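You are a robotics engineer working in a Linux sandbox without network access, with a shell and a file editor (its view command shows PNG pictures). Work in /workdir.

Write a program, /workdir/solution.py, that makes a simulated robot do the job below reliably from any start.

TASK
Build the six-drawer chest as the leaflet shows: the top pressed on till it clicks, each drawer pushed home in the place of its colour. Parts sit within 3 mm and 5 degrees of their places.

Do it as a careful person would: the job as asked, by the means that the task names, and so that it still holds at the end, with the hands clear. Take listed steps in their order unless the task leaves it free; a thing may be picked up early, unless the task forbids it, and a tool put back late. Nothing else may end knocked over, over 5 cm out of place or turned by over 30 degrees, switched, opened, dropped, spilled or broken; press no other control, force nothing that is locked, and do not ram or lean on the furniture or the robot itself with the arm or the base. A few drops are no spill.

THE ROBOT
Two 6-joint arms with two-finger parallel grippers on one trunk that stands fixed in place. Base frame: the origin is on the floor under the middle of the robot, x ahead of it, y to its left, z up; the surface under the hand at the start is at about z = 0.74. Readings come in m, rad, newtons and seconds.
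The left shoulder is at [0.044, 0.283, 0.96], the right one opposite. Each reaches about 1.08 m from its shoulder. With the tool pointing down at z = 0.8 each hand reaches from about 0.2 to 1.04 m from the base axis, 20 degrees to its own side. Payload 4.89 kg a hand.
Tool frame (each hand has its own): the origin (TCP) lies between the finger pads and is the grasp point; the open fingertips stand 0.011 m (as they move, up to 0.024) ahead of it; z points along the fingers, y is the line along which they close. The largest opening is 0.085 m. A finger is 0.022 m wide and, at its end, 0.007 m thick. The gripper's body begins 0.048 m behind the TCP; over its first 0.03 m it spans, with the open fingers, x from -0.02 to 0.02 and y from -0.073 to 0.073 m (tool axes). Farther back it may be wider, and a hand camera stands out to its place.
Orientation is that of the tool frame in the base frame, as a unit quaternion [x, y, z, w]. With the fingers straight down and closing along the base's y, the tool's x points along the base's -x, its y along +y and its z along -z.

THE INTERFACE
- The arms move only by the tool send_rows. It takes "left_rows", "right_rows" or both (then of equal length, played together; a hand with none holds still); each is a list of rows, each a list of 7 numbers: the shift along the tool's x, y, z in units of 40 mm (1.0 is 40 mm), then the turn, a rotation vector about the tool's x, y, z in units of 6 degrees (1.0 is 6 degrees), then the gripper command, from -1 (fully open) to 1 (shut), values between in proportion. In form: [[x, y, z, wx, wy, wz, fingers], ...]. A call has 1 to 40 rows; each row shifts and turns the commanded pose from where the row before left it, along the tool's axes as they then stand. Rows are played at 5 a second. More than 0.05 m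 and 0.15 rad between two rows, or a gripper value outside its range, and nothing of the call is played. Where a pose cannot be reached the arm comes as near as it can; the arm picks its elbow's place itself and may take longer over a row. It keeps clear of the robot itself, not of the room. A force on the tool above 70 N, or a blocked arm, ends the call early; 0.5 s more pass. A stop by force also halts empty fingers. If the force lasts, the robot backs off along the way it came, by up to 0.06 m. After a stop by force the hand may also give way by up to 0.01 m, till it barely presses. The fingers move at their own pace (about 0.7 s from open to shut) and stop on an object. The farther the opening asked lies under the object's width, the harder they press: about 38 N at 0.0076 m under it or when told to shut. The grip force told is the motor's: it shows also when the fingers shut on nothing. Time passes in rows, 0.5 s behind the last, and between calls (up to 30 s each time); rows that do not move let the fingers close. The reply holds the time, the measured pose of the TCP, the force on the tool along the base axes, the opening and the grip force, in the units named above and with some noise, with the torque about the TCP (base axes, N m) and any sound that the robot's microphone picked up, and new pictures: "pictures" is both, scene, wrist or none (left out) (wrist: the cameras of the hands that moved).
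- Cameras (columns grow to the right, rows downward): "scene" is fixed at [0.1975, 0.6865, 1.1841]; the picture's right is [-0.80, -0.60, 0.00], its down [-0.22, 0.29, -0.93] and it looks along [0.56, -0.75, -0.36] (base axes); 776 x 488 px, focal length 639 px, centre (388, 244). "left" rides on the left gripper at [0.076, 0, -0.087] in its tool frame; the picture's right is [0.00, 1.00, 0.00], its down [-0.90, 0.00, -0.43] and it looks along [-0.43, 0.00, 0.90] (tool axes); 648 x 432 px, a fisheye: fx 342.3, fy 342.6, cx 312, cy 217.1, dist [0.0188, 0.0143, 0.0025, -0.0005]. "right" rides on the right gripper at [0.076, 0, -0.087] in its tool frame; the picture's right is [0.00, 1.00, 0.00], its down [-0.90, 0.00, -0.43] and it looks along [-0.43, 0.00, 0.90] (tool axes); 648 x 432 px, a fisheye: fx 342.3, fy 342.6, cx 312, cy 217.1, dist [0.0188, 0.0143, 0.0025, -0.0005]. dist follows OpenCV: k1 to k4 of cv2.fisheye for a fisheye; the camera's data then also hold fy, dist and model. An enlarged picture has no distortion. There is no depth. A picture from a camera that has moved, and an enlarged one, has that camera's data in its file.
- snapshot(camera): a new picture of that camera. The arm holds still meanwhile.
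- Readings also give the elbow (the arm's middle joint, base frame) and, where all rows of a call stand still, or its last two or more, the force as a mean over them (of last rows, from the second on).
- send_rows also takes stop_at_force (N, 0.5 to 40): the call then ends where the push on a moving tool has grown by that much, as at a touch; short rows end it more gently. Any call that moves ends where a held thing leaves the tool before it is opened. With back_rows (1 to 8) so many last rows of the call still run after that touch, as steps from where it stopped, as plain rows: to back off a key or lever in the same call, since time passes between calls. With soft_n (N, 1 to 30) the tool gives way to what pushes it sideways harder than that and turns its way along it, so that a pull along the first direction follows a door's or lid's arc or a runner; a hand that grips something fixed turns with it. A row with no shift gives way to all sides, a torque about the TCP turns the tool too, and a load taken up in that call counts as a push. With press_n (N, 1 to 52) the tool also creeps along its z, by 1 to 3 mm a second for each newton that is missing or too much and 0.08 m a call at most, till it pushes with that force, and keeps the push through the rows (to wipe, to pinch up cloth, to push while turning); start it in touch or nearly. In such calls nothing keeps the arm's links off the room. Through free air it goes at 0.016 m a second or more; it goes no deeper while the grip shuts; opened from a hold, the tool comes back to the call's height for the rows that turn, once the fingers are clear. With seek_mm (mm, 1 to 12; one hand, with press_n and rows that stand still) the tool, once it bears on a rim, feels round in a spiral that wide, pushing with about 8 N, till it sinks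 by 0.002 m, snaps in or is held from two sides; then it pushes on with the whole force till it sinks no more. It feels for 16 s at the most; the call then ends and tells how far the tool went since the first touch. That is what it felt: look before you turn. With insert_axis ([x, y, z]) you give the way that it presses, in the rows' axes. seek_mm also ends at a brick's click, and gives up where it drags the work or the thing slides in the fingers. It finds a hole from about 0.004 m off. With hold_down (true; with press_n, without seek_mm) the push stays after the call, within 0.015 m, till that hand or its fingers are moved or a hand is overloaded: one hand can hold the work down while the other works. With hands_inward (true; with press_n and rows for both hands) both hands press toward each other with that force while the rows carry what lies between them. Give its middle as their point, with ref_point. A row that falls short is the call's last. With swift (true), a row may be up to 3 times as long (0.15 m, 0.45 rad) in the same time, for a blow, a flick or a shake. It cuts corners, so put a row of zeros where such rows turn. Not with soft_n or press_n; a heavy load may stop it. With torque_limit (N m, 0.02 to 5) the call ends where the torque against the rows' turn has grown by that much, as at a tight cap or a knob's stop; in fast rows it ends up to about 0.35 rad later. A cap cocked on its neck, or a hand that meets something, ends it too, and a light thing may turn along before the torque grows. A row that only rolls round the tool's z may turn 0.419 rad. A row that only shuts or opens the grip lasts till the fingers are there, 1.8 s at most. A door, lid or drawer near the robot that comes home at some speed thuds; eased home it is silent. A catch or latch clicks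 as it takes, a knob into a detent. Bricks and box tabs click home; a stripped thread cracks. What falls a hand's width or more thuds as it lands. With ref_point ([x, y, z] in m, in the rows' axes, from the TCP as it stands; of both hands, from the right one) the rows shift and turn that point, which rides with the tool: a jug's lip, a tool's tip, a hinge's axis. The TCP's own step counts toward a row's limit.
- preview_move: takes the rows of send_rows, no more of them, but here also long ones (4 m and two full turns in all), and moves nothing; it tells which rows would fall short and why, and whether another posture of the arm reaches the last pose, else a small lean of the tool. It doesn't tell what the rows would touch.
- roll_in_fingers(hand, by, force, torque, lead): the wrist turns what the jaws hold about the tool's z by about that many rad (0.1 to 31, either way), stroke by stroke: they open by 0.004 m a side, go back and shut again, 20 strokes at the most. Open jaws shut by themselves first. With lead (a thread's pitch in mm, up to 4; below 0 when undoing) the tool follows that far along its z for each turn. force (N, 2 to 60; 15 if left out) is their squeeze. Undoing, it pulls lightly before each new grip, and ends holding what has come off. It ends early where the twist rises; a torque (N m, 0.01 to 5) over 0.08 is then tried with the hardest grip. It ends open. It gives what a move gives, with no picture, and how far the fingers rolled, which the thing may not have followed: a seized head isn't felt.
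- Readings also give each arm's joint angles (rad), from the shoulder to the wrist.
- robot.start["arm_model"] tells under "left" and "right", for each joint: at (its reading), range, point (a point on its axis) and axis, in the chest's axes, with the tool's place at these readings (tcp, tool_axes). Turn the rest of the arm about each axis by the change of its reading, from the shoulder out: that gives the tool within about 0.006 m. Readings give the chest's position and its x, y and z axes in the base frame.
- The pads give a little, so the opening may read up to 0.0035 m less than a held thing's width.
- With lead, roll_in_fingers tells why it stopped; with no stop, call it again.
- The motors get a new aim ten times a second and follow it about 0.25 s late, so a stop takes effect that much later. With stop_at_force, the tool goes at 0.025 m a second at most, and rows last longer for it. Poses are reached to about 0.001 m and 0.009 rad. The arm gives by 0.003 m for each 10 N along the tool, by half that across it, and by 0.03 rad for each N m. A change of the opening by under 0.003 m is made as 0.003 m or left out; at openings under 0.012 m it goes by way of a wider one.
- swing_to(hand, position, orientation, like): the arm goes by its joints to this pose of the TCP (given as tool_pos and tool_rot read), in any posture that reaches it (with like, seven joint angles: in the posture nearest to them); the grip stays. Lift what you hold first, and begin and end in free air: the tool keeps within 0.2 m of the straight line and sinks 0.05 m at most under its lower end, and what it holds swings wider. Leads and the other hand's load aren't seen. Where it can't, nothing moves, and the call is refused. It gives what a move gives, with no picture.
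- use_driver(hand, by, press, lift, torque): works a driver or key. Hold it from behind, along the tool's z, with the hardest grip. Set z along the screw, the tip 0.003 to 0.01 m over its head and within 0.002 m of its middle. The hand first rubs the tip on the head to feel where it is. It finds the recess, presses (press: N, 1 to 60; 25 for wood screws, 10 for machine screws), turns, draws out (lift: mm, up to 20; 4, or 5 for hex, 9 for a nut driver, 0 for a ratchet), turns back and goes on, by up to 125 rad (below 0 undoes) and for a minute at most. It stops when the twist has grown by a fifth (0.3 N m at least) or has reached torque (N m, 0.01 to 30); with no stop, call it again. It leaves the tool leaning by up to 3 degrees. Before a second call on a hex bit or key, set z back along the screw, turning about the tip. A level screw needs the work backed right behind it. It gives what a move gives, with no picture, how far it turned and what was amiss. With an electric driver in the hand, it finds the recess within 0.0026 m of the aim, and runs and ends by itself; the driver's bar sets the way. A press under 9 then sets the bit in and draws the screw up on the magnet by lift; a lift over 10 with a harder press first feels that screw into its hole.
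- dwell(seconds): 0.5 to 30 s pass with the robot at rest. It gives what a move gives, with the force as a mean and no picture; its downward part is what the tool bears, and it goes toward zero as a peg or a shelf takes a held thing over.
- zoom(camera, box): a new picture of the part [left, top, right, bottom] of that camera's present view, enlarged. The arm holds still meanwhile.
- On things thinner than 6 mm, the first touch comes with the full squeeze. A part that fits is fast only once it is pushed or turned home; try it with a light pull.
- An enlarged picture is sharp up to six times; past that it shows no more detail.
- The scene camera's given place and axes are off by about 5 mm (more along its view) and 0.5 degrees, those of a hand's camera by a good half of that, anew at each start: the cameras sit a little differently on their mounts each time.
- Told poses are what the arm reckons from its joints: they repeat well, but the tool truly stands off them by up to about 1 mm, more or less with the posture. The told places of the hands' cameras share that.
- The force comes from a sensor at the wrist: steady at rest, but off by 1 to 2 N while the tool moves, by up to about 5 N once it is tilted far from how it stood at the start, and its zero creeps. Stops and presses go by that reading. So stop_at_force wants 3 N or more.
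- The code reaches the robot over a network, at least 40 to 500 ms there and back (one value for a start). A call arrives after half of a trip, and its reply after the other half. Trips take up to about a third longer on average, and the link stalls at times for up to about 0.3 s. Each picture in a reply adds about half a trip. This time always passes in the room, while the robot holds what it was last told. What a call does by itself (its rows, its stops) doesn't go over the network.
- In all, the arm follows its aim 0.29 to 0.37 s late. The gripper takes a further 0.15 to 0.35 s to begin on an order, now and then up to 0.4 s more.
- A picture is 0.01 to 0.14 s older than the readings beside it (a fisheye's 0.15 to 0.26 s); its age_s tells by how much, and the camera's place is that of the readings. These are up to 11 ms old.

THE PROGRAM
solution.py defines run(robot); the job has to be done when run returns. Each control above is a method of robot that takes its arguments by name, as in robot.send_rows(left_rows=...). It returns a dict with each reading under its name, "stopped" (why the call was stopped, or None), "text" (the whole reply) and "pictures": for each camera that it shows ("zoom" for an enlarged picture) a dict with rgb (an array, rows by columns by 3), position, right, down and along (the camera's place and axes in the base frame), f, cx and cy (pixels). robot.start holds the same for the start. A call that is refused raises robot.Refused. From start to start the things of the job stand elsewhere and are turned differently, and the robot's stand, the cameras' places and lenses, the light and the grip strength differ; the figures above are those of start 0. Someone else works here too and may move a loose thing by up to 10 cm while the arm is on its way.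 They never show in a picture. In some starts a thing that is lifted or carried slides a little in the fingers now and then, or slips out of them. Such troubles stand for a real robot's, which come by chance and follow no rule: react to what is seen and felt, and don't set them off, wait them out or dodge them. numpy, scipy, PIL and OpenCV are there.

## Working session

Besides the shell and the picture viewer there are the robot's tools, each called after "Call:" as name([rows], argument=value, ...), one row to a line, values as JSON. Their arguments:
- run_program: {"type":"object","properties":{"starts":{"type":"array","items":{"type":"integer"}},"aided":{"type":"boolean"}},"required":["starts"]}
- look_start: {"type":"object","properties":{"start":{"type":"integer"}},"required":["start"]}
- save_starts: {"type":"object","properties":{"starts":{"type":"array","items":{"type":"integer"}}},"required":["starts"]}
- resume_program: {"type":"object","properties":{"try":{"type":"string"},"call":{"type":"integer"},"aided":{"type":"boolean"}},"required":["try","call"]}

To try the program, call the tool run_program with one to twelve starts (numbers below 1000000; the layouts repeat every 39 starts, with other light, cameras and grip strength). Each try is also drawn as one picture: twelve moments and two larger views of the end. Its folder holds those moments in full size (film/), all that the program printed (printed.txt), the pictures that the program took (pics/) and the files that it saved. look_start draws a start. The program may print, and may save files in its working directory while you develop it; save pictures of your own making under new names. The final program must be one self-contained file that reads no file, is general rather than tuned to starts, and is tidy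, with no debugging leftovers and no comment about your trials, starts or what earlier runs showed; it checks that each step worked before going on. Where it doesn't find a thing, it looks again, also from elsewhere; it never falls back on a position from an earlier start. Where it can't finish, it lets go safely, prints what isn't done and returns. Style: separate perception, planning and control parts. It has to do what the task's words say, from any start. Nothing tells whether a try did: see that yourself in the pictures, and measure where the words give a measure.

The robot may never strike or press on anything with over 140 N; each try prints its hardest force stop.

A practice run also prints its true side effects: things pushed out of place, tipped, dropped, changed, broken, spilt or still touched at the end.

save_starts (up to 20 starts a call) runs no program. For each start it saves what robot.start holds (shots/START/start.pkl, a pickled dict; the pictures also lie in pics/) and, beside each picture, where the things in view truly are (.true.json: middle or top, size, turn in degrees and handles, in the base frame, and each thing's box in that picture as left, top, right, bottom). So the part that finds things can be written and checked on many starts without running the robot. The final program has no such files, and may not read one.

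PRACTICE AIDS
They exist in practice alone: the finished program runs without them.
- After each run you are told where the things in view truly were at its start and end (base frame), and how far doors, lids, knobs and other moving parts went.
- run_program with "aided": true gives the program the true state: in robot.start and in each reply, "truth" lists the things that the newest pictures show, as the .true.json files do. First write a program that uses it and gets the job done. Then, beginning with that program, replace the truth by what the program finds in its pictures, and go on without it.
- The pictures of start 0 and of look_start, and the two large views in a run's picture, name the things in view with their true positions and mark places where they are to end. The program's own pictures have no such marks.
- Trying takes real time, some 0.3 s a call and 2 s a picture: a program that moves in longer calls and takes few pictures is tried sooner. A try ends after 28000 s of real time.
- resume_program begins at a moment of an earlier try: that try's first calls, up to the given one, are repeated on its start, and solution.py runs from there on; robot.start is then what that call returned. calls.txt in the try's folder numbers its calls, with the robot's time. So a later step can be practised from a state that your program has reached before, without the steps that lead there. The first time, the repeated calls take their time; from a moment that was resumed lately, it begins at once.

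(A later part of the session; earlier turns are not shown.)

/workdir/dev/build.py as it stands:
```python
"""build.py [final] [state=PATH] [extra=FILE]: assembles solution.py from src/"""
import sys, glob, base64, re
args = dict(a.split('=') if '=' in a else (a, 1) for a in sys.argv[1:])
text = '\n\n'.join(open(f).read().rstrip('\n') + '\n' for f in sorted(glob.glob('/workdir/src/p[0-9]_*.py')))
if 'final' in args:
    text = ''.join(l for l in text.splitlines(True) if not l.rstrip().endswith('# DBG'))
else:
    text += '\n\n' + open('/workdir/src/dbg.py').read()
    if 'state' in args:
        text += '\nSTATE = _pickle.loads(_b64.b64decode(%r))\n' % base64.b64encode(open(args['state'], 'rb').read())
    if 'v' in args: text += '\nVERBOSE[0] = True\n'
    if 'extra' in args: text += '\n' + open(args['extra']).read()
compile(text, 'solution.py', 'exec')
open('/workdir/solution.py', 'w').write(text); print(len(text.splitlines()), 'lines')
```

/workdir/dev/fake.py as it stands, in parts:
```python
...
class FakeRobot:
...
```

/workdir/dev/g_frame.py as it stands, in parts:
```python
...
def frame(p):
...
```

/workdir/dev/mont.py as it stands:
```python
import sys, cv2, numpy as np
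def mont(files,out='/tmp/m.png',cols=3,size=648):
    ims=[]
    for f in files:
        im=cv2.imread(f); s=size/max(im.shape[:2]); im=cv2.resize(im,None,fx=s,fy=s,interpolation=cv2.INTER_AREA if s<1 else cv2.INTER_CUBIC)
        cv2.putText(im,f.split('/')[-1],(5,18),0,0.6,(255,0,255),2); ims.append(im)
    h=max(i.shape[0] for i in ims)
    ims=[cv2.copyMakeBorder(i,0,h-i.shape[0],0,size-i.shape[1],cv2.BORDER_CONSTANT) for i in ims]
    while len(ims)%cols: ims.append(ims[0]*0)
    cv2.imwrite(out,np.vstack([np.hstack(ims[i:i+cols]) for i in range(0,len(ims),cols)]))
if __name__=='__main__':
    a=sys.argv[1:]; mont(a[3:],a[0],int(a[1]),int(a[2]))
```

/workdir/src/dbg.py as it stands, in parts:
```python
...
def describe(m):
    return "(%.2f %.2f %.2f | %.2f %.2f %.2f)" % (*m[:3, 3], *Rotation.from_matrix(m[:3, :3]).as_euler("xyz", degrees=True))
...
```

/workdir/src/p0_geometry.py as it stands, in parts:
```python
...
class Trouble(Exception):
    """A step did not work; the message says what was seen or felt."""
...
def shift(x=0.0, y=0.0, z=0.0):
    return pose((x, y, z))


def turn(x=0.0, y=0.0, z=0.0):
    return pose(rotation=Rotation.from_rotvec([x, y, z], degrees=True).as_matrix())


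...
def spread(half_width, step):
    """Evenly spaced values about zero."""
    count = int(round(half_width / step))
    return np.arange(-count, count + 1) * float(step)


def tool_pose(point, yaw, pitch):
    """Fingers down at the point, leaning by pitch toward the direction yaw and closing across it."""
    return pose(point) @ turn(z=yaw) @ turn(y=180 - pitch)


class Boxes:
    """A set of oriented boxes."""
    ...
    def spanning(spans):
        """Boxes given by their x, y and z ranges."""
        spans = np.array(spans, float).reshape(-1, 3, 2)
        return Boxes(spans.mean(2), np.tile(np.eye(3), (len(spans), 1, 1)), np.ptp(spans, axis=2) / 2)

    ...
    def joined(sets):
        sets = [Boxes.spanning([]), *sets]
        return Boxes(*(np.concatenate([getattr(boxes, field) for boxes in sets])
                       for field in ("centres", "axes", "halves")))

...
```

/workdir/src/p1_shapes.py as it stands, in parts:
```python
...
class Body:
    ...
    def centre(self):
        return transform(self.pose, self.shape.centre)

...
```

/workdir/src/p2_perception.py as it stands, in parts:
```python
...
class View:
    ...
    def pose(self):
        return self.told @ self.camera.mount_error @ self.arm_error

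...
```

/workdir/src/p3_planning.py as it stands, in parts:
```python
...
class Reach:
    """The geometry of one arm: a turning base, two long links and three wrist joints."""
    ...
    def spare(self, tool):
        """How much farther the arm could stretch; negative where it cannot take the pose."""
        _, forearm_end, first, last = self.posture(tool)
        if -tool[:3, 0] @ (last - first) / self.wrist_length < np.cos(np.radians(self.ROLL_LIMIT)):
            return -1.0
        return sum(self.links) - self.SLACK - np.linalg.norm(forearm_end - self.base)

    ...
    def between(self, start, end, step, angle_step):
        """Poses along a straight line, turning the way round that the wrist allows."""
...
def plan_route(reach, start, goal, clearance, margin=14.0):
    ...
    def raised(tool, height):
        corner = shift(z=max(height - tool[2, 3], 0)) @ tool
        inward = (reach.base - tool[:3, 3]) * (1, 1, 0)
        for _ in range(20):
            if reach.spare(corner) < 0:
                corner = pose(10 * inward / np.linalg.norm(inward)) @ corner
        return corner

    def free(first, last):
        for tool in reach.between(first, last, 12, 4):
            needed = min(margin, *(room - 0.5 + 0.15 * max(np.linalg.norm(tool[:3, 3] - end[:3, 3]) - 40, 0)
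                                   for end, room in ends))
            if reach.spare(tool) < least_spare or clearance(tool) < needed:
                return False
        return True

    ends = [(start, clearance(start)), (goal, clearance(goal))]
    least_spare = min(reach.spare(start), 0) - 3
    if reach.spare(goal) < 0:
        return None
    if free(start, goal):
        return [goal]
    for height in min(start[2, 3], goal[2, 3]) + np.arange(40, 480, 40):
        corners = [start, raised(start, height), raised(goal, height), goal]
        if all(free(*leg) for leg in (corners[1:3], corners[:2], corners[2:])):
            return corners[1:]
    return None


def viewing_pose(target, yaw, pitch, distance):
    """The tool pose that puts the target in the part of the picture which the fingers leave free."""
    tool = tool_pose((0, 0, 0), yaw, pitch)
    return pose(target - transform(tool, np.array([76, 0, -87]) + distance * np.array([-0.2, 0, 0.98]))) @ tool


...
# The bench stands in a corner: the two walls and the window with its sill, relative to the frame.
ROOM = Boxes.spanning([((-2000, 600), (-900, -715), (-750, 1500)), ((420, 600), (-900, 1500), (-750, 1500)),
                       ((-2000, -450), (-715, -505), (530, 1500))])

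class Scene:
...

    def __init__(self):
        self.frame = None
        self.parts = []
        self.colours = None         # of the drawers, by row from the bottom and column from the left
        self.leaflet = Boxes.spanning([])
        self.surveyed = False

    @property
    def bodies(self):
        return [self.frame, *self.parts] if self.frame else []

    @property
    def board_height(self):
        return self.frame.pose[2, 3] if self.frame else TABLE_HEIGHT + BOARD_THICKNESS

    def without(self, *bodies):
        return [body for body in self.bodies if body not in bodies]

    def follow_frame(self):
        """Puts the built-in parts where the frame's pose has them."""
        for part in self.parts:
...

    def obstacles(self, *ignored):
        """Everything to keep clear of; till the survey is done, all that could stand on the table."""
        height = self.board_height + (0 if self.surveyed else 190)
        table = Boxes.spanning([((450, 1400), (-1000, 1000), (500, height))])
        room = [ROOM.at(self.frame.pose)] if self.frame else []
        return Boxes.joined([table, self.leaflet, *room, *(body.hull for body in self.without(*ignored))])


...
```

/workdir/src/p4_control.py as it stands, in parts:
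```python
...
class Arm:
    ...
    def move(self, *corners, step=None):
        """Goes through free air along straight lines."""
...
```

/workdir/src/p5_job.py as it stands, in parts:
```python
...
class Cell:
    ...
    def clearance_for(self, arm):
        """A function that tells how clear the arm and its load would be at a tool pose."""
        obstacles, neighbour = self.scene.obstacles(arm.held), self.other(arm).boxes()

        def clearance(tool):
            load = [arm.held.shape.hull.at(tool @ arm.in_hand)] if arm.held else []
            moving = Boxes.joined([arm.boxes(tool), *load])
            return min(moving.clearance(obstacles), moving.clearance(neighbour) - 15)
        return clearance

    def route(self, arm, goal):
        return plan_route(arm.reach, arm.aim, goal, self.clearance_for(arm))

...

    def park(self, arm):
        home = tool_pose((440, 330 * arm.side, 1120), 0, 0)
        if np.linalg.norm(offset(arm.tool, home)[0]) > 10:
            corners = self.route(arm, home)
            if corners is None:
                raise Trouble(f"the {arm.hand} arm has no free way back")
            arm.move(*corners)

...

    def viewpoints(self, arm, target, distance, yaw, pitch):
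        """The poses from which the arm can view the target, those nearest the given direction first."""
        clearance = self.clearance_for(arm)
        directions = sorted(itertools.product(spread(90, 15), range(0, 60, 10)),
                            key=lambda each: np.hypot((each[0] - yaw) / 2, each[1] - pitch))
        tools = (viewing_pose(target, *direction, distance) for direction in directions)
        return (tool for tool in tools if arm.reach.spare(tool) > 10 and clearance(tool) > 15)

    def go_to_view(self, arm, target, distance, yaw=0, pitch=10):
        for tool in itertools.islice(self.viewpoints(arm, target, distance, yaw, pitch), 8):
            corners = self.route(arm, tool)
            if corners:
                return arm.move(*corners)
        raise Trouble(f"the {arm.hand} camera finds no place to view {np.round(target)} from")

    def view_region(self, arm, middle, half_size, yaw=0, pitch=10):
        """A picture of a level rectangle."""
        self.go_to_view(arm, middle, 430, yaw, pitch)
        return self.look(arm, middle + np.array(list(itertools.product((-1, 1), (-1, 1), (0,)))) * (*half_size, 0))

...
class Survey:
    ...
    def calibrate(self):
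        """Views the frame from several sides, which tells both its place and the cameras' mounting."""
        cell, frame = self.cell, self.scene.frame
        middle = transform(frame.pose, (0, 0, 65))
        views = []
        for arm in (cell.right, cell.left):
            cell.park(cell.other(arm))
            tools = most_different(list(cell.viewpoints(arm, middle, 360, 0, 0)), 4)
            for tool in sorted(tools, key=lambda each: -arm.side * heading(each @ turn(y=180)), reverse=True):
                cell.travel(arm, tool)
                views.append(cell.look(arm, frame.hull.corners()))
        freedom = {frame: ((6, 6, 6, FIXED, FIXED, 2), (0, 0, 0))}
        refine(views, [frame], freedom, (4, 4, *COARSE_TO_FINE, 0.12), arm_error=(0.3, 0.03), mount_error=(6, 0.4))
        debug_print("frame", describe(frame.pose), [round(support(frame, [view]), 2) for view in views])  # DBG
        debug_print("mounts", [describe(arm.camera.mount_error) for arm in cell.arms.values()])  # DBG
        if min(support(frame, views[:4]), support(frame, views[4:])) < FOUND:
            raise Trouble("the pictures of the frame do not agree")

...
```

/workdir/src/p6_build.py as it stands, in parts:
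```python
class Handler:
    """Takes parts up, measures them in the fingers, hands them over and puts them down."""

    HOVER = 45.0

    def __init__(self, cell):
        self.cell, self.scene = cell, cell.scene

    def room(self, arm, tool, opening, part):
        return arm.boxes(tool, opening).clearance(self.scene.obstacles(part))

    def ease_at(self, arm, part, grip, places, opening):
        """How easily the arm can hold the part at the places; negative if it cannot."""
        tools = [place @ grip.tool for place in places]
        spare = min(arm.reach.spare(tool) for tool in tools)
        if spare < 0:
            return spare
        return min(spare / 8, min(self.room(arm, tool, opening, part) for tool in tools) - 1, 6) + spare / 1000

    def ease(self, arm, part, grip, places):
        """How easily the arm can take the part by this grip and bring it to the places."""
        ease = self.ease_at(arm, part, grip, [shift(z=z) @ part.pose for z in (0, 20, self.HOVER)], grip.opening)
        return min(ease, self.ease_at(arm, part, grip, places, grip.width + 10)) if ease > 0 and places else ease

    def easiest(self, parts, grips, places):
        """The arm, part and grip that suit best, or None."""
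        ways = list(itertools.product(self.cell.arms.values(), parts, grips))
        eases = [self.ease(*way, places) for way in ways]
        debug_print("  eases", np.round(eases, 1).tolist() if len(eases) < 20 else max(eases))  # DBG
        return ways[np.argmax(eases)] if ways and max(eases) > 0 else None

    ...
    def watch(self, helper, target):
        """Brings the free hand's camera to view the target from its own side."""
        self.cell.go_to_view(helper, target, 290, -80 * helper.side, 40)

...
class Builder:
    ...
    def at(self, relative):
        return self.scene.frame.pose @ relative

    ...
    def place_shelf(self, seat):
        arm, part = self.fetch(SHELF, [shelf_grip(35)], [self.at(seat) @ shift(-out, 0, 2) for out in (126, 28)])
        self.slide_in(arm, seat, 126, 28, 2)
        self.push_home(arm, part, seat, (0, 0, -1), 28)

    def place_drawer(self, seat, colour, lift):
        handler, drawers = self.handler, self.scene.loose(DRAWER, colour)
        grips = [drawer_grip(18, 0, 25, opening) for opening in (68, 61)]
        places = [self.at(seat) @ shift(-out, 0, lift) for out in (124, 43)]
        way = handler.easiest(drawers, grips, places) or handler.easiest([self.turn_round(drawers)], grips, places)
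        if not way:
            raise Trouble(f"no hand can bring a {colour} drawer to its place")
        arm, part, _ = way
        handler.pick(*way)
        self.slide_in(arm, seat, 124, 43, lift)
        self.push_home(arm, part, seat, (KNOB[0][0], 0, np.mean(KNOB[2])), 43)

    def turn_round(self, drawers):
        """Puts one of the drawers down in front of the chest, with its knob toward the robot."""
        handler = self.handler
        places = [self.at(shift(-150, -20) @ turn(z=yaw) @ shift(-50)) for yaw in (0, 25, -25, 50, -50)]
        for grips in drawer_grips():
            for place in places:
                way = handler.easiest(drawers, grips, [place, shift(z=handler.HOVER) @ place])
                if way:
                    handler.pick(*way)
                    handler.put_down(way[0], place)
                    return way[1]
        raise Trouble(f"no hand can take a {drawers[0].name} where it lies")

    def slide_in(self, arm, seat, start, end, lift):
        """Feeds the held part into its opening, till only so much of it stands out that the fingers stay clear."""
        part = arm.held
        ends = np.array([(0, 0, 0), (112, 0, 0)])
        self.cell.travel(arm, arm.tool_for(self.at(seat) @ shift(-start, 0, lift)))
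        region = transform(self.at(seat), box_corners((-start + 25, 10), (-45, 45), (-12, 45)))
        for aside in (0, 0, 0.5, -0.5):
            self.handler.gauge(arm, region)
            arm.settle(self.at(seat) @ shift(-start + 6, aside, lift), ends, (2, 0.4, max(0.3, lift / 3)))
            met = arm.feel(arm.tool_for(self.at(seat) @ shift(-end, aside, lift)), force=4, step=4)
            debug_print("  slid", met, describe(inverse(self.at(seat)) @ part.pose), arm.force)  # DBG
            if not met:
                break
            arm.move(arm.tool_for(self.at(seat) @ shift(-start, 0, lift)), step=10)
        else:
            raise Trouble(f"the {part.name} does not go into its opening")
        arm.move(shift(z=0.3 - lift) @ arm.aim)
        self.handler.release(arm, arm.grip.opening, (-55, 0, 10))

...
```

```bash
cd /workdir && python3 - <<'EOF'
p='src/p5_job.py'; s=open(p).read()
s=s.replace('''    def park(self, arm):
        home = tool_pose((440, 330 * arm.side, 1120), 0, 0)
''','''    def home(self, arm):
        """Where an arm waits: out of the other's way, and the right one clear of the window."""
        middle = self.scene.frame.pose[1, 3] if self.scene.frame else 0
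        return tool_pose((470, middle + (500 if arm is self.left else -280), 1120), 0, 0)

    def park(self, arm):
        home = self.home(arm)
''')
open(p,'w').write(s)
p='src/p6_build.py'; s=open(p).read()
s=s.replace('''        return arm.boxes(tool, opening).clearance(self.scene.obstacles(part))
''','''        """How clear the arm would be of the scene, but for the part, and of the other arm at its home."""
        boxes, other = arm.boxes(tool, opening), self.cell.other(arm)
        return min(boxes.clearance(self.scene.obstacles(part)), boxes.clearance(other.boxes(self.cell.home(other))) - 35)
''')
s=s.replace('''        return min(spare / 8, min(self.room(arm, tool, opening, part) for tool in tools) - 1, 6) + spare / 1000
''','''        return min(spare / 8, min(self.room(arm, tool, opening, part) for tool in tools) - 1, 6)
''')
s=s.replace('''        """The arm, part and grip that suit best, or None."""
        ways = list(itertools.product(self.cell.arms.values(), parts, grips))
        eases = [self.ease(*way, places) for way in ways]
''','''        """The arm, part and grip that suit best, or None; of equals, the arm on whose side the part lies."""
        ways = list(itertools.product(self.cell.arms.values(), parts, grips))
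        eases = [self.ease(*way, places) * (1 + way[0].side * way[1].centre[1] / 5000) for way in ways]
''')
s=s.replace('''        self.cell.go_to_view(helper, target, 290, -80 * helper.side, 40)''','''        self.cell.go_to_view(helper, target, 320, -80 * helper.side, 40)''')
open(p,'w').write(s)
EOF
(python3 dev/t_plan.py 0 1 2 3 4 5 6 7 8 9 > /tmp/a.txt 2>&1 & python3 dev/t_plan.py 10 11 12 13 14 15 16 17 18 19 > /tmp/b.txt 2>&1; wait); cat /tmp/a.txt /tmp/b.txt | cut -c1-300
```

```text
0 15 FAIL place_drawer [-61.35  32.9   10.  ] ('yellow', 0.65) the right arm has no free way to [649. -37. 793.] ['  eases [-70.5, -70.5, -19.8, -19.8, 6.2, 6.4, 6.2, 6.4]']
1 15 FAIL place_drawer [-61.35  32.9   10.  ] ('yellow', 0.65) the right arm has no free way to [699. -87. 793.] ['  eases [-135.9, -135.9, -36.4, -36.4, 6.2, 6.4, -0.4, 3.3]']
2 15 FAIL place_upright [ -1.5 -65.8  10. ] () the right camera finds no place to view [864. -86. 912.] from ['  eases [5.6, 5.6, 5.7, 2.3, -20.6, -60.7]']
3 15 FAIL place_upright [ -1.5 -65.8  10. ] () the right camera finds no place to view [864. -86. 912.] from ['  eases [5.6, 5.6, 5.7, 2.3, -20.3, -60.3]']
4 15 FAIL place_upright [ -1.5 -65.8  10. ] () the right camera finds no place to view [864. -86. 912.] from ['  eases [5.6, 5.6, 5.7, 2.3, -20.4, -60.5]']
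5 15 FAIL place_upright [ -1.5 -65.8  10. ] () the right camera finds no place to view [864. -86. 912.] from ['  eases [5.6, 5.6, 5.7, 2.3, -20.3, -60.4]']
6 15 FAIL place_drawer [-61.35  32.9   10.  ] ('yellow', 0.65) the right arm has no free way to [649.  13. 793.] ['  eases [-21.6, -21.6, -20.0, -20.0, 6.3, 6.3, 5.8, 6.3]']
7 15 FAIL place_drawer [-61.35  32.9   10.  ] ('yellow', 0.65) the right arm has no free way to [699. -37. 793.] ['  eases [-103.0, -103.0, -149.1, -149.1, 6.2, 6.4, -1.1, -1.1]']
8 15 FAIL place_upright [ -1.5 -65.8  10. ] () the right camera finds no place to view [864. -86. 912.] from ['  eases [5.6, 5.6, 5.7, 2.3, -20.4, -60.4]']
9 15 FAIL place_upright [ -1.5 -65.8  10. ] () the right camera finds no place to view [864. -86. 912.] from ['  eases [5.6, 5.6, 5.7, 2.3, -20.7, -60.7]']
10 15 FAIL place_drawer [-61.35  32.9   10.  ] ('yellow', 0.65) the right arm has no free way to [699. -37. 793.] ['  eases [-159.1, -159.1, 0.2, 0.2, 6.4, 6.4, 6.2, 6.4]']
11 15 FAIL place_drawer [-61.35 -32.9   10.  ] ('blue', 0.65) the right arm has no free way to [ 649. -153.  793.] ['  eases [3.7, 3.7, -173.7, -173.7, 4.1, 4.1, 4.3, 4.3]']
12 15 FAIL place_drawer [-61.35  32.9   10.  ] ('yellow', 0.65) the right arm has no free way to [699. -87. 793.] ['  eases [-150.7, -150.7, -36.7, -36.7, 6.5, 6.5, 6.2, 6.4]']
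13 15 FAIL place_drawer [-61.35  32.9   10.  ] ('yellow', 0.65) the right arm has no free way to [649.  13. 793.] ['  eases [-36.6, -36.6, -20.0, -20.0, 6.1, 6.3, 6.1, 6.3]']
14 15 FAIL place_drawer [-61.35  32.9   10.  ] ('yellow', 0.65) the right arm has no free way to [649. -37. 793.] ['  eases [-70.6, -70.6, -145.5, -145.5, 6.2, 6.4, -1.1, -1.1]']
15 15 FAIL place_upright [ -1.5 -65.8  10. ] () the right camera finds no place to view [864. -86. 912.] from ['  eases [5.6, 5.6, 5.7, 2.3, -20.4, -60.4]']
16 15 FAIL place_drawer [-61.35  32.9   10.  ] ('yellow', 0.65) the right arm has no free way to [ 649. -137.  793.] ['  eases [-139.2, -139.2, -49.5, -49.5, 6.3, 6.5, 6.5, 6.5]']
17 15 FAIL place_drawer [-61.35  32.9   10.  ] ('yellow', 0.65) the right arm has no free way to [649. -87. 793.] ['  eases [-104.7, -104.7, -115.0, -115.0, 6.2, 6.4, 6.6, 6.6]']
18 15 FAIL place_drawer [-61.35  32.9   10.  ] ('yellow', 0.65) the right arm has no free way to [649. -87. 793.] ['  eases [-104.9, -104.9, -10.3, -10.3, 6.2, 6.4, 6.4, 6.4]']
19 15 FAIL place_drawer [-61.35  32.9   10.  ] ('yellow', 0.65) the right arm has no free way to [649. -37. 793.] ['  eases [-269.0, -269.0, -9.7, -9.7, -1.1, -1.1, 6.3, 6.3]']
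```

```bash
cd /workdir && cat > /tmp/d.py <<'EOF'
import sys; sys.argv=['x','2']
exec(open('/workdir/dev/t_plan.py').read())
arm=cell.right; target=np.array([864,-86,912.]); cl=cell.clearance_for(arm)
print(describe(arm.tool),describe(cell.left.tool), cl(arm.tool))
for yaw in (90,75,60,45):
    print(yaw,[(round(arm.reach.spare(t)),round(cl(t)),round(arm.boxes(t).clearance(sc.obstacles()))) for t in [viewing_pose(target,yaw,p,320) for p in (10,20,30,40,50,60)]])
for t in list(cell.viewpoints(arm,target,320,80,40))[:3]:
    print(describe(t),[(round(cl(x)),round(arm.reach.spare(x))) for x in arm.reach.between(arm.aim,t,40,12)])
EOF
python3 /tmp/d.py | cut -c1-400
```

```text
2 15 FAIL place_upright [ -1.5 -65.8  10. ] () the right camera finds no place to view [864. -86. 912.] from ['  eases [5.6, 5.6, 5.7, 2.3, -20.6, -60.7]']
(470.00 -300.00 1120.00 | 180.00 0.00 180.00) (860.52 -85.80 1010.68 | 180.00 47.01 180.00) 37.8609604910925
90 [(-37, -19, 60), (-9, -2, 60), (17, 9, 48), (39, 13, 13), (56, -12, -12), (65, -6, -6)]
75 [(-20, -25, 60), (27, -14, 60), (74, -3, 51), (117, 14, 14), (154, -20, -20), (185, -43, -43)]
60 [(-7, -26, 60), (58, -38, 60), (122, -23, 60), (183, 11, 27), (239, -8, -8), (285, -25, -25)]
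45 [(3, -26, 60), (80, -44, 60), (157, -51, 60), (231, -28, 56), (299, -2, 26), (353, 8, 8)]
```

```bash
cd /workdir && python3 - <<'EOF'
p='src/p5_job.py'; s=open(p).read()
a=s.index('    def viewpoints'); b=s.index('    def view_region')
s=s[:a]+'''    def viewpoints(self, arm, target, distances, yaw, pitch):
        """The poses from which the arm can view the target, the near ones in the given direction first."""
        clearance = self.clearance_for(arm)
        choices = sorted(itertools.product(spread(90, 15), range(0, 60, 10), distances),
                         key=lambda each: np.hypot((each[0] - yaw) / 2, each[1] - pitch) + each[2] / 4)
        tools = (viewing_pose(target, *choice) for choice in choices)
        return (tool for tool in tools if arm.reach.spare(tool) > 10 and clearance(tool) > 15)

    def go_to_view(self, arm, target, distance, yaw=0, pitch=10):
        for tool in itertools.islice(self.viewpoints(arm, target, distance + np.array([0, 45, 90]), yaw, pitch), 10):
            corners = self.route(arm, tool)
            if corners:
                return arm.move(*corners)
        raise Trouble(f"the {arm.hand} camera finds no place to view {np.round(target)} from")

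'''+s[b:]
s=s.replace("cell.viewpoints(arm, middle, 360, 0, 0)","cell.viewpoints(arm, middle, [360], 0, 0)")
open(p,'w').write(s)
p='src/p6_build.py'; s=open(p).read()
s=s.replace("target, 320, -80","target, 300, -80")
s=s.replace("for out in (126, 28)]","for out in (134, 28)]").replace("self.slide_in(arm, seat, 126, 28, 2)","self.slide_in(arm, seat, 134, 28, 2)")
s=s.replace("for out in (124, 43)]","for out in (134, 43)]").replace("self.slide_in(arm, seat, 124, 43, lift)","self.slide_in(arm, seat, 134, 43, lift)")
s=s.replace("shift(-start + 6, aside, lift)","shift(-start + 14, aside, lift)")
open(p,'w').write(s)
EOF
cat > dev/plan_all.sh <<'EOF'
cd /workdir; (python3 dev/t_plan.py 0 1 2 3 4 5 6 7 8 9 > /tmp/a.txt 2>&1 & python3 dev/t_plan.py 10 11 12 13 14 15 16 17 18 19 > /tmp/b.txt 2>&1; wait); cat /tmp/a.txt /tmp/b.txt | cut -c1-260
EOF
sh dev/plan_all.sh
```

```text
0 15 FAIL place_drawer [-61.35  32.9   90.1 ] ('red', 2) the right arm has no free way to [ 671. -116.  818.] ['  eases [-8.4, -8.4, -3.0, -1.3]', '  eases -1.044', '  eases -1.044']
1 15 FAIL place_drawer [-61.35  32.9   90.1 ] ('red', 2) the right arm has no free way to [ 721. -166.  818.] ['  eases [-76.0, -76.0, -3.0, -1.3]', '  eases -1.054', '  eases -1.054']
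2 15 FAIL place_drawer [-61.35  32.9   49.2 ] ('blue', 1.4) the right arm has no free way to [ 886. -420.  827.] ['  eases [-191.8, -191.8, -17.9, -17.9]', '  eases 6.498898229135613']
3 15 FAIL place_drawer [-61.35  32.9   90.1 ] ('red', 2) the right arm has no free way to [721. -66. 818.] ['  eases [-12.6, -12.6, -3.0, -1.3]', '  eases -1.034', '  eases -1.034']
4 15 FAIL place_drawer [-61.35 -32.9   49.2 ] ('red', 1.4) the right arm has no free way to [721. -40. 812.] ['  eases [-12.7, -12.7, -254.2, -254.2, -3.0, -1.3, -52.9, -52.9]', '  eases 6.454805848060616']
5 15 FAIL place_drawer [-61.35 -32.9   10.  ] ('blue', 0.65) the right arm has no free way to [ 943. -437.  827.] ['  eases [3.8, 3.8, -356.6, -356.6, 4.0, 4.0, 4.2, 4.2]']
6 15 FAIL place_drawer [-61.35 -32.9   10.  ] ('blue', 0.65) the right arm has no free way to [ 821. -450.  827.] ['  eases [3.8, 3.8, -0.9, -0.9, 4.0, 4.0, 4.2, 4.2]']
7 15 FAIL place_drawer [-61.35 -32.9   49.2 ] ('red', 1.4) the right arm has no free way to [691. -90. 812.] ['  eases [-43.9, -43.9, -0.9, -0.9, -3.0, -1.3, -18.2, -18.2]', '  eases 6.534179004464456']
8 15 FAIL place_drawer [-61.35  32.9   49.2 ] ('blue', 1.4) the right arm has no free way to [721. -40. 812.] ['  eases [-155.6, -155.6, -6.0, -6.0]', '  eases 6.497302425179932']
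9 15 FAIL place_drawer [-61.35  32.9   90.1 ] ('red', 2) the right arm has no free way to [721. -66. 818.] ['  eases [-12.5, -12.5, -3.0, -1.3]', '  eases -1.034', '  eases -1.034']
10 15 FAIL place_drawer [-61.35 -32.9   10.  ] ('blue', 0.65) the right arm has no free way to [ 689. -103.  793.] ['  eases [3.7, 3.7, -204.4, -204.4, 4.1, 4.1, 4.3, 4.3]']
11 15 ok 631 s 4 ['  down 4 Fal', 'staged(w2)']
12 15 FAIL place_drawer [-61.35  32.9   90.1 ] ('red', 2) the right arm has no free way to [ 721. -166.  818.] ['  eases [-76.5, -76.5, -3.0, -1.3]', '  eases -1.054', '  eases -1.054']
13 15 FAIL place_drawer [-61.35 -32.9   10.  ] ('blue', 0.65) the right arm has no free way to [ 879. -435.  827.] ['  eases [3.8, 3.8, -335.0, -335.0, 4.0, 4.0, 4.2, 4.2]']
14 15 FAIL place_drawer [-61.35 -32.9   10.  ] ('blue', 0.65) the right arm has no free way to [ 639. -103.  793.] ['  eases [3.7, 3.7, -367.6, -367.6, 4.1, 4.1, 4.2, 4.2]']
15 15 FAIL place_drawer [-61.35  32.9   90.1 ] ('red', 2) the right arm has no free way to [754. -85. 818.] ['  eases [-342.8, -342.8, -1.1, -1.1]', '  eases -1.0883589802306928', '  eases -1.0883589802306928']
16 15 FAIL place_drawer [-61.35  32.9   90.1 ] ('red', 2) the right arm has no free way to [ 671. -216.  818.] ['  eases [-76.0, -76.0, -3.1, -1.3]', '  eases -1.064', '  eases -1.064']
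17 15 FAIL place_drawer [-61.35  32.9   90.1 ] ('red', 2) the right arm has no free way to [ 671. -166.  818.] ['  eases [-41.9, -41.9, -3.0, -1.3]', '  eases -1.054', '  eases -1.054']
18 15 FAIL place_drawer [-61.35 -32.9   10.  ] ('blue', 0.65) the right arm has no free way to [ 639. -153.  793.] ['  eases [-24.8, -24.8, -330.8, -330.8, 4.1, 4.1, 4.3, 4.3]']
19 15 FAIL place_drawer [-61.35  32.9   49.2 ] ('blue', 1.4) the right arm has no free way to [ 793. -495.  827.] ['  eases [-163.3, -163.3, -6.6, -6.6]', '  eases 6.593999999999999']
```

```bash
cd /workdir && python3 - <<'EOF'
exec(open('/workdir/dev/fake.py').read())
r=FakeRobot(0)
for h in('left','right'):
    m=r.start['arm_model'][h]; print(h,m['at'],m['range']); print(np.hstack([1000*(np.array(m['point'])+r.start['chest position']),m['axis']])); print(r.start[h+'_elbow'],m['tcp'])
    R=Reach(m,r.start['chest position']); print(R.aside,R.links,R.wrist_length,R.tool_length)
EOF
cat dev/x_room.py; ls runs/010_start0 runs/010_start0/pics runs/009_start0/pics; grep -i leant runs/*/printed.txt runs/*/log.txt | cut -c1-330 | head
```

```text
left [0.11275, -0.05533, 0.0, 1.69314, 1.63642, 1.57062, 0.1138] [[-2.96706, 2.96706], [-1.65806, 1.95477], [0.0, 0.0], [0.03491, 2.86234], [-1.15192, 4.76475], [-2.96706, 2.96706], [-3.05433, 3.05433]]
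[[  60.    420.    960.      0.      0.     -1.  ]
 [  44.5   282.9   960.      0.11    0.99    0.  ]
 [  44.5   282.9   960.      0.      0.      0.  ]
 [  35.9   415.7  1384.4     0.11    0.99    0.  ]
 [ 424.5   371.7  1358.1    -0.11   -0.99    0.  ]
 [ 410.2   245.5  1358.1     0.99   -0.11   -0.  ]
 [ 509.5   234.2  1257.9     0.      0.      1.  ]]
[0.0358, 0.4162, 1.3842] [0.5092, 0.2342, 0.1559]
-134.06071000000003 (np.float64(425.0492806547703), np.float64(391.9663888293391)) 100.09595999999995 242.05263000000005
right [0.12514, 0.15848, 0.0, 1.47219, 1.63049, 1.57045, 0.12584] [[-2.96706, 2.96706], [-1.65806, 1.95477], [0.0, 0.0], [0.03491, 2.86234], [-1.15192, 4.76475], [-2.96706, 2.96706], [-3.05433, 3.05433]]
[[  60.   -420.    960.      0.      0.      1.  ]
 [  42.8  -283.1   960.     -0.12    0.99    0.  ]
 [  42.8  -283.1   960.      0.      0.      0.  ]
 [ 125.7  -404.7  1379.7    -0.12    0.99    0.  ]
 [ 513.9  -355.8  1356.2     0.12   -0.99    0.  ]
 [ 498.   -229.8  1356.2    -0.99   -0.12    0.  ]
 [ 597.2  -217.3  1256.2    -0.      0.     -1.  ]]
[0.1259, -0.4052, 1.3799] [0.5972, -0.2173, 0.1542]
134.07638000000003 (np.float64(425.02628909993444), np.float64(391.972824221136)) 99.99623999999994 241.98391
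def run(robot):
    robot = debug_robot(robot); c = Cell(robot); L, R = c.left, c.right
    R.move(tool_pose((850, -250, 1020), 0, 20))
    for p, yaw, pitch in (((620, 100, 1250), -110, 65), ((450, 50, 1150), -100, 75), ((420, 0, 1400), -100, 60)):
        L.move(tool_pose(p, yaw, pitch)); robot.snapshot(camera="left")
    L.move(tool_pose((550, 300, 1150), 0, 0))
    for p, yaw, pitch in (((740, -400, 1080), -125, 60), ((600, -400, 1200), -125, 60)):
        R.move(tool_pose((700, -300, 1100), -60, 20)); R.move(tool_pose(p, yaw, pitch)); robot.snapshot(camera="right")
runs/009_start0/pics:
000_left.json
000_left.png
000_right.json
000_right.png
000_scene.json
000_scene.png
001_left.json
001_left.png
002_right.json
002_right.png
005_left.json
005_left.png
008_left.json
008_left.png
010_left.json
010_left.png
013_left.json
013_left.png

runs/010_start0:
calls.txt
film
film.png
pics
printed.txt
solution.py

runs/010_start0/pics:
000_left.json
000_left.png
000_right.json
000_right.png
000_scene.json
000_scene.png
001_left.json
001_left.png
002_right.json
002_right.png
006_left.json
006_left.png
008_left.json
008_left.png
010_left.json
010_left.png
016_right.json
016_right.png
020_right.json
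020_right.png
runs/008_start0/printed.txt:[   40]     #14 t=25 right [ 479.  -449.2 1121.2] err [-1.   0.8  1.2] [ 0.  -0.1  0. ] F [-0.5  0.1 -0.1] T [0.01, 0.07, 0.03] gap 85.2 | right joints allow a turn about the tool's z of: [3.316, -2.618] / the right forearm leant on something, up to 17 N
runs/008_start0/printed.txt:[   45]     #15 t=30 left [820.3 131.3 990.2] err [ 0.4  0.6 -0.1] [-0.2 -0.  -0.1] F [ 0.7 -0.2  0.2] T [-0.08, 0.01, -0.05] gap 85.2 | left joints allow a turn about the tool's z of: [1.396, -4.712] / the right forearm leant on something, up to 13 N
runs/008_start0/printed.txt:[   49]     #17 t=33 left [677.7  72.9 990.6] err [-0.1  1.1  0.3] [-0.2 -0.1 -0. ] F [ 1.2 -1.2  0.4] T [0.11, 0.12, -0.01] gap 85.2 | left joints allow a turn about the tool's z of: [2.618, -3.491] / the right forearm leant on something, up to 12 N
runs/008_start0/printed.txt:[   54]     #19 t=36 left [ 778.8  -59.1 1078.2] err [-0.3  0.3 -0.7] [-0.2  0.1 -0.1] F [ 0.1 -0.2  0.2] T [0.04, 0.12, 0.02] gap 85.2 | left joints allow a turn about the tool's z of: [3.142, -2.793] / the right forearm leant on something, up to 13 N
runs/008_start0/printed.txt:[   58]     #21 t=39 left [ 674.2 -154.2 1022.4] err [-0.4  0.1 -0.2] [ 0.3 -0.1  0.2] F [ 1.5 -0.8  0.6] T [0.05, 0.22, 0.16] gap 85.2 | left joints allow a turn about the tool's z of: [4.189, -1.745] / the right forearm leant on something, up to 12 N
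runs/008_start0/printed.txt:[   70]     #23 t=47 left [ 480.2  450.  1119.8] err [ 0.2  0.  -0.2] [-0.   0.  -0.1] F [ 0.1  0.2 -0.2] T [0.1, 0.08, 0.0] gap 85.2 | left joints allow a turn about the tool's z of: [2.618, -3.316] / the right forearm leant on something, up to 19 N
runs/008_start0/printed.txt:[   71]     #24 t=48 right [ 487.8 -446.6 1118.9] err [0. 0. 0.] [0. 0. 0.] F [-1.  -0.4 -0.1] T [0.03, -0.14, 0.02] gap 85.2 | right joints allow a turn about the tool's z of: [3.316, -2.618] / the right forearm leant on something, up to 21 N / stops so far: 1 / stopped in row 2 (right hand): the arm
runs/008_start19/printed.txt:[   44]     #14 t=27 right [ 479.7 -449.3 1120.8] err [-0.3  0.7  0.8] [0. 0. 0.] F [ 0.1 -0.5 -0.5] T [0.05, 0.12, 0.01] gap 85.1 | right joints allow a turn about the tool's z of: [3.316, -2.618] / the right forearm leant on something, up to 20 N
runs/008_start19/printed.txt:[   48]     #15 t=32 left [814.3 132.6 993.9] err [0.4 1.2 0.1] [ 0.1  0.1 -0. ] F [-1.6 -1.6  0.1] T [-0.03, -0.14, 0.26] gap 85.1 | left joints allow a turn about the tool's z of: [1.396, -4.712] / the right forearm leant on something, up to 15 N
runs/008_start19/printed.txt:[   53]     #17 t=35 left [ 793.3  -32.2 1082.9] err [0.5 0.9 0.6] [ 0.2 -0.   0.1] F [-0.6 -0.2  0.3] T [0.07, -0.05, 0.02] gap 85.1 | left joints allow a turn about the tool's z of: [2.269, -3.665] / the right forearm leant on something, up to 15 N
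```

```bash
cd /workdir && python3 dev/mont.py /tmp/m.png 3 520 runs/010_start0/pics/006_left.png runs/010_start0/pics/008_left.png runs/010_start0/pics/010_left.png runs/010_start0/pics/016_right.png runs/010_start0/pics/020_right.png
```

```text
(no output)
```

View /tmp/m.png

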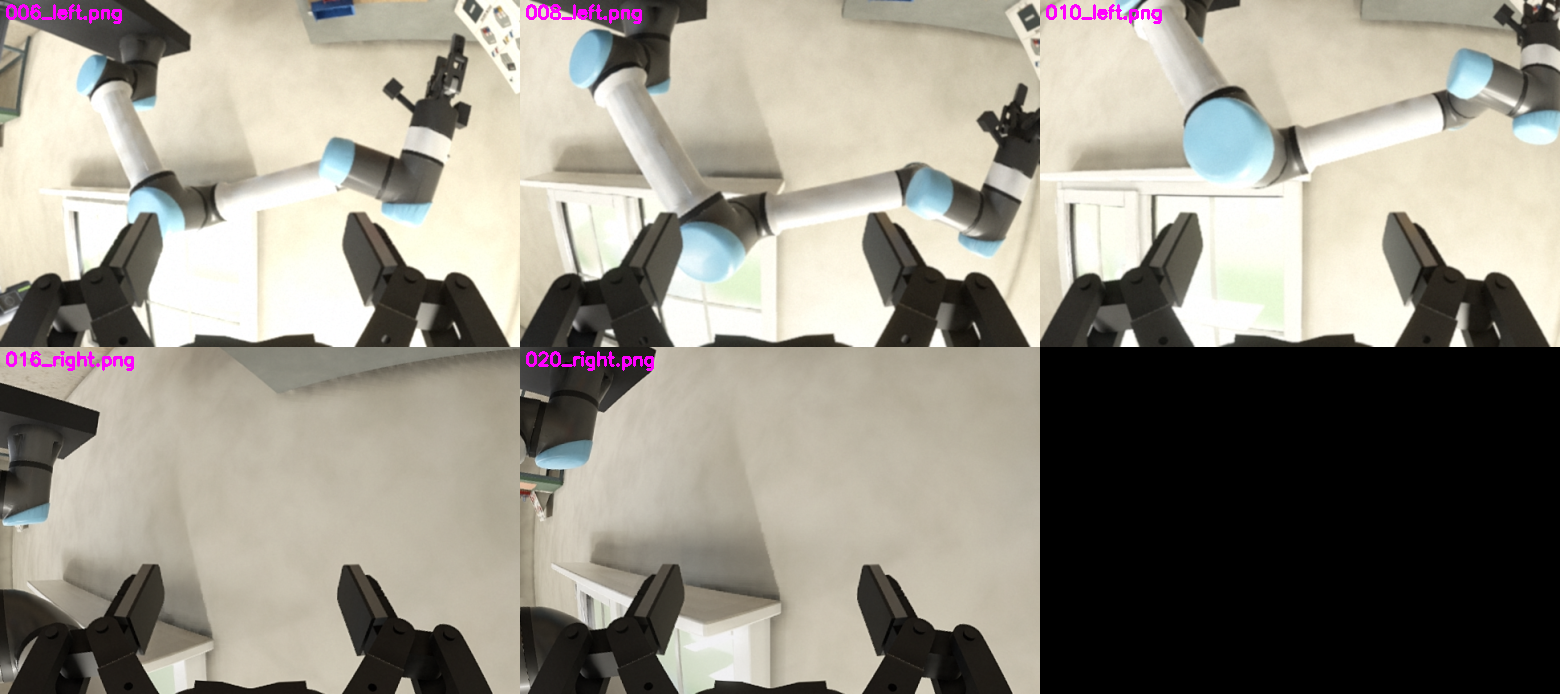

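```bash
cd /workdir && python3 - <<'EOF'
p='src/p3_planning.py'; s=open(p).read()
s=s.replace('''    for height in min(start[2, 3], goal[2, 3]) + np.arange(40, 480, 40):
        corners = [start, raised(start, height), raised(goal, height), goal]
        if all(free(*leg) for leg in (corners[1:3], corners[:2], corners[2:])):
            return corners[1:]
    return None
''','''    line = [start, *reach.between(start, goal, 20, 10)]
    for first, last in ((0, -1), (len(line) // 2, -1), (0, len(line) // 2)):
        for height in min(start[2, 3], goal[2, 3]) + np.arange(40, 480, 40):
            corners = [start, raised(line[first], height), raised(line[last], height), goal]
            if all(free(*leg) for leg in (corners[1:3], corners[:2], corners[2:])):
                return corners[1:]
    return None
''')
s=s.replace('''ROOM = Boxes.spanning([((-2000, 600), (-900, -715), (-750, 1500)), ((420, 600), (-900, 1500), (-750, 1500)),
                       ((-2000, -450), (-715, -505), (530, 1500))])''','''ROOM = Boxes.spanning([((-2000, 600), (-900, -720), (-750, 1500)), ((420, 600), (-900, 1500), (-750, 1500)),
                       ((-2000, -456), (-720, -512), (540, 1500))])''')
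s=s.replace('''    def obstacles(self, *ignored):
        """Everything to keep clear of; till the survey is done, all that could stand on the table."""''','''    @property
    def walls(self):
        return ROOM.at(self.frame.pose) if self.frame else Boxes.spanning([])

    def obstacles(self, *ignored):
        """The table and what is on it; till the survey is done, all that could stand there."""''')
s=s.replace('''        room = [ROOM.at(self.frame.pose)] if self.frame else []
        return Boxes.joined([table, self.leaflet, *room, *(''','''        return Boxes.joined([table, self.leaflet, *(''')
open(p,'w').write(s)
p='src/p5_job.py'; s=open(p).read()
s=s.replace('''        obstacles, neighbour = self.scene.obstacles(arm.held), self.other(arm).boxes()
''','''        obstacles = Boxes.joined([self.scene.obstacles(arm.held), self.scene.walls])
        neighbour = self.other(arm).boxes()
''')
open(p,'w').write(s)
p='src/p6_build.py'; s=open(p).read()
s=s.replace('''        return min(boxes.clearance(self.scene.obstacles(part)), boxes.clearance(other.boxes(self.cell.home(other))) - 35)
''','''        return min(boxes.clearance(self.scene.obstacles(part)), boxes.clearance(self.scene.walls) - 14,
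                   boxes.clearance(other.boxes(self.cell.home(other))) - 35)
''')
s=s.replace("HOVER = 45.0","HOVER = 55.0").replace("shift(-150, -20) @ turn(z=yaw) @ shift(-50))","shift(-160, -10) @ turn(z=yaw) @ shift(-52))")
s=s.replace("for z in (0, 20, self.HOVER)]","for z in (0, 18, 36, self.HOVER)]")
open(p,'w').write(s)
EOF
sh dev/plan_all.sh
```

```text
0 15 ok 642 s 6 ['  down 4 Fal', 'staged(w2)', 'staged(w2)']
1 15 ok 672 s 4 ['  down 4 Fal', 'staged(w54)', 'staged(w2)']
2 15 ok 669 s 7 ['  down 4 Fal', 'staged(w54)', 'staged(w2)', 'staged(w2)']
3 15 ok 629 s 4 ['  down 4 Fal', 'staged(w2)']
4 15 ok 645 s 4 ['  down 4 Fal', 'staged(w54)', 'staged(w2)']
5 15 FAIL place_drawer [-61.35 -32.9   10.  ] ('blue', 0.65) the right arm has no free way to [ 943. -437.  837.] ['  eases [3.8, 3.8, -357.5, -357.5, 4.0, 4.0, 4.2, 4.2]']
6 15 FAIL place_drawer [-61.35 -32.9   10.  ] ('blue', 0.65) the right arm has no free way to [ 821. -450.  837.] ['  eases [3.8, 3.8, -0.9, -0.9, 4.0, 4.0, 4.2, 4.2]']
7 15 ok 676 s 6 ['  down 4 Fal', 'staged(w54)', 'staged(w2)', 'staged(w54)']
8 15 ok 693 s 7 ['  down 4 Fal', 'staged(w54)', 'staged(w2)', 'staged(w6)', 'staged(w54)']
9 15 ok 645 s 4 ['  down 4 Fal', 'staged(w54)', 'staged(w2)']
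10 15 ok 634 s 6 ['  down 4 Fal', 'staged(w2)']
11 15 ok 639 s 5 ['  down 4 Fal', 'staged(w2)']
12 15 ok 643 s 4 ['  down 4 Fal', 'staged(w54)', 'staged(w2)']
13 15 FAIL place_drawer [-61.35 -32.9   10.  ] ('blue', 0.65) the right arm has no free way to [ 879. -435.  837.] ['  eases [3.8, 3.8, -336.0, -336.0, 4.0, 4.0, 4.2, 4.2]']
14 15 ok 672 s 5 ['  down 4 Fal', 'staged(w2)', 'staged(w54)']
15 15 ok 698 s 7 ['  down 4 Fal', 'staged(w2)', 'staged(w6)', 'staged(w54)']
16 15 ok 666 s 4 ['  down 4 Fal', 'staged(w54)', 'staged(w2)']
17 15 ok 651 s 5 ['  down 4 Fal', 'staged(w2)']
18 15 ok 636 s 4 ['  down 4 Fal', 'staged(w2)']
19 15 ok 708 s 5 ['  down 4 Fal', 'staged(w54)', 'staged(w54)', 'staged(w2)', 'staged(w54)']
```

```bash
cd /workdir && python3 - <<'EOF'
p='src/p3_planning.py'; s=open(p).read()
s=s.replace('''    line = [start, *reach.between(start, goal, 20, 10)]
    for first, last in ((0, -1), (len(line) // 2, -1), (0, len(line) // 2)):
        for height in min(start[2, 3], goal[2, 3]) + np.arange(40, 480, 40):
            corners = [start, raised(line[first], height), raised(line[last], height), goal]
''','''    line = reach.between(start, goal, 20, 10)
    midway = line[len(line) // 2]
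    inward = shift(y=-120 * np.sign(reach.base[1])) @ midway
    for first, last in ((start, goal), (midway, goal), (start, midway), (inward, goal), (start, inward)):
        for height in min(start[2, 3], goal[2, 3]) + np.arange(40, 480, 40):
            corners = [start, raised(first, height), raised(last, height), goal]
''')
open(p,'w').write(s)
EOF
python3 dev/t_plan.py 5 6 13; python3 dev/build.py v state=runs/011_start1/state_0119.pkl
```

```text
5 15 ok 684 s 6 ['  down 4 Fal', 'staged(w54)', 'staged(w54)', 'staged(w54)']
6 15 FAIL place_drawer [-61.35 -32.9   10.  ] ('blue', 0.65) the right arm has no free way to [ 821. -450.  837.] ['  eases [3.8, 3.8, -0.9, -0.9, 4.0, 4.0, 4.2, 4.2]']
13 15 FAIL place_drawer [-61.35 -32.9   10.  ] ('blue', 0.65) the right arm has no free way to [ 879. -435.  837.] ['  eases [3.8, 3.8, -336.0, -336.0, 4.0, 4.0, 4.2, 4.2]']
1611 lines
```

Call:
resume_program(try="011_start1", call=119)

```text
start 1: the program crashed; ended at 710 s after 180 calls; force stops 0; side effects: dc drawer0 is still touched; picture: runs/012_start1/film.png
truly, at the start (base frame, m): ribbed upright middle [0.9, 0.04, 0.811], turned -90.0 degrees; ribbed upright middle [0.9, 0.102, 0.811], turned -90.0 degrees; ribbed upright middle [0.9, 0.164, 0.811], turned -90.0 degrees; back sheet middle [0.88, 0.241, 0.811], turned 0.0 degrees; chest shelf middle [0.722, 0.002, 0.763], turned -90.0 degrees; chest shelf middle [0.722, 0.088, 0.763], turned -90.0 degrees; chest shelf middle [0.722, 0.174, 0.763], turned -90.0 degrees; chest shelf middle [0.722, 0.26, 0.763], turned -90.0 degrees; small yellow drawer middle [0.899, -0.362, 0.77], turned -90.0 degrees; small blue drawer middle [0.687, -0.287, 0.77], turned 90.0 degrees; small blue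 drawer middle [0.894, -0.494, 0.77], turned -96.0 degrees; small red drawer middle [0.899, -0.27, 0.77], turned -90.0 degrees; small red drawer middle [0.684, -0.489, 0.77], turned 53.0 degrees; small yellow drawer middle [0.729, -0.362, 0.77], turned -90.0 degrees; chest top middle [0.676, -0.14, 0.77], turned 100.0 degrees; chest kit board middle [0.805, -0.12, 0.758], turned -90.0 degrees
truly, at the end (base frame, m): ribbed upright middle [0.866, -0.186, 0.821], turned -90.0 degrees; ribbed upright middle [0.866, -0.12, 0.821], turned -90.0 degrees; ribbed upright middle [0.866, -0.055, 0.821], turned -90.0 degrees; back sheet middle [0.921, -0.12, 0.821], turned -90.0 degrees; chest shelf middle [0.863, -0.153, 0.84], turned -90.0 degrees; chest shelf middle [0.862, -0.087, 0.84], turned -90.0 degrees; chest shelf middle [0.862, -0.154, 0.799], turned -90.0 degrees; chest shelf middle [0.862, -0.087, 0.799], turned -90.0 degrees; small yellow drawer middle [0.718, -0.087, 0.78], turned -90.0 degrees; small blue drawer middle [0.687, -0.287, 0.77], turned 90.0 degrees; small blue drawer middle [0.895, -0.494, 0.77], turned -96.0 degrees; small red drawer middle [0.899, -0.27, 0.77], turned -90.0 degrees; small red drawer middle [0.684, -0.489, 0.77], turned 53.0 degrees; small yellow drawer middle [0.729, -0.362, 0.77], turned -90.0 degrees; chest top middle [0.867, -0.12, 0.9], turned -90.0 degrees; chest kit board middle [0.805, -0.12, 0.758], turned -90.0 degrees
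Traceback (most recent call last):
  File "solution.py", line 1545, in run
    place(seat, *details)
    ~~~~~^^^^^^^^^^^^^^^^
  File "solution.py", line 1476, in place_drawer
    self.slide_in(arm, seat, 134, 43, lift)
    ~~~~~~~~~~~~~^^^^^^^^^^^^^^^^^^^^^^^^^^
  File "solution.py", line 1507, in slide_in
    raise Trouble(f"the {part.name} does not go into its opening")
<run_path>.Trouble: the yellow drawer does not go into its opening
```

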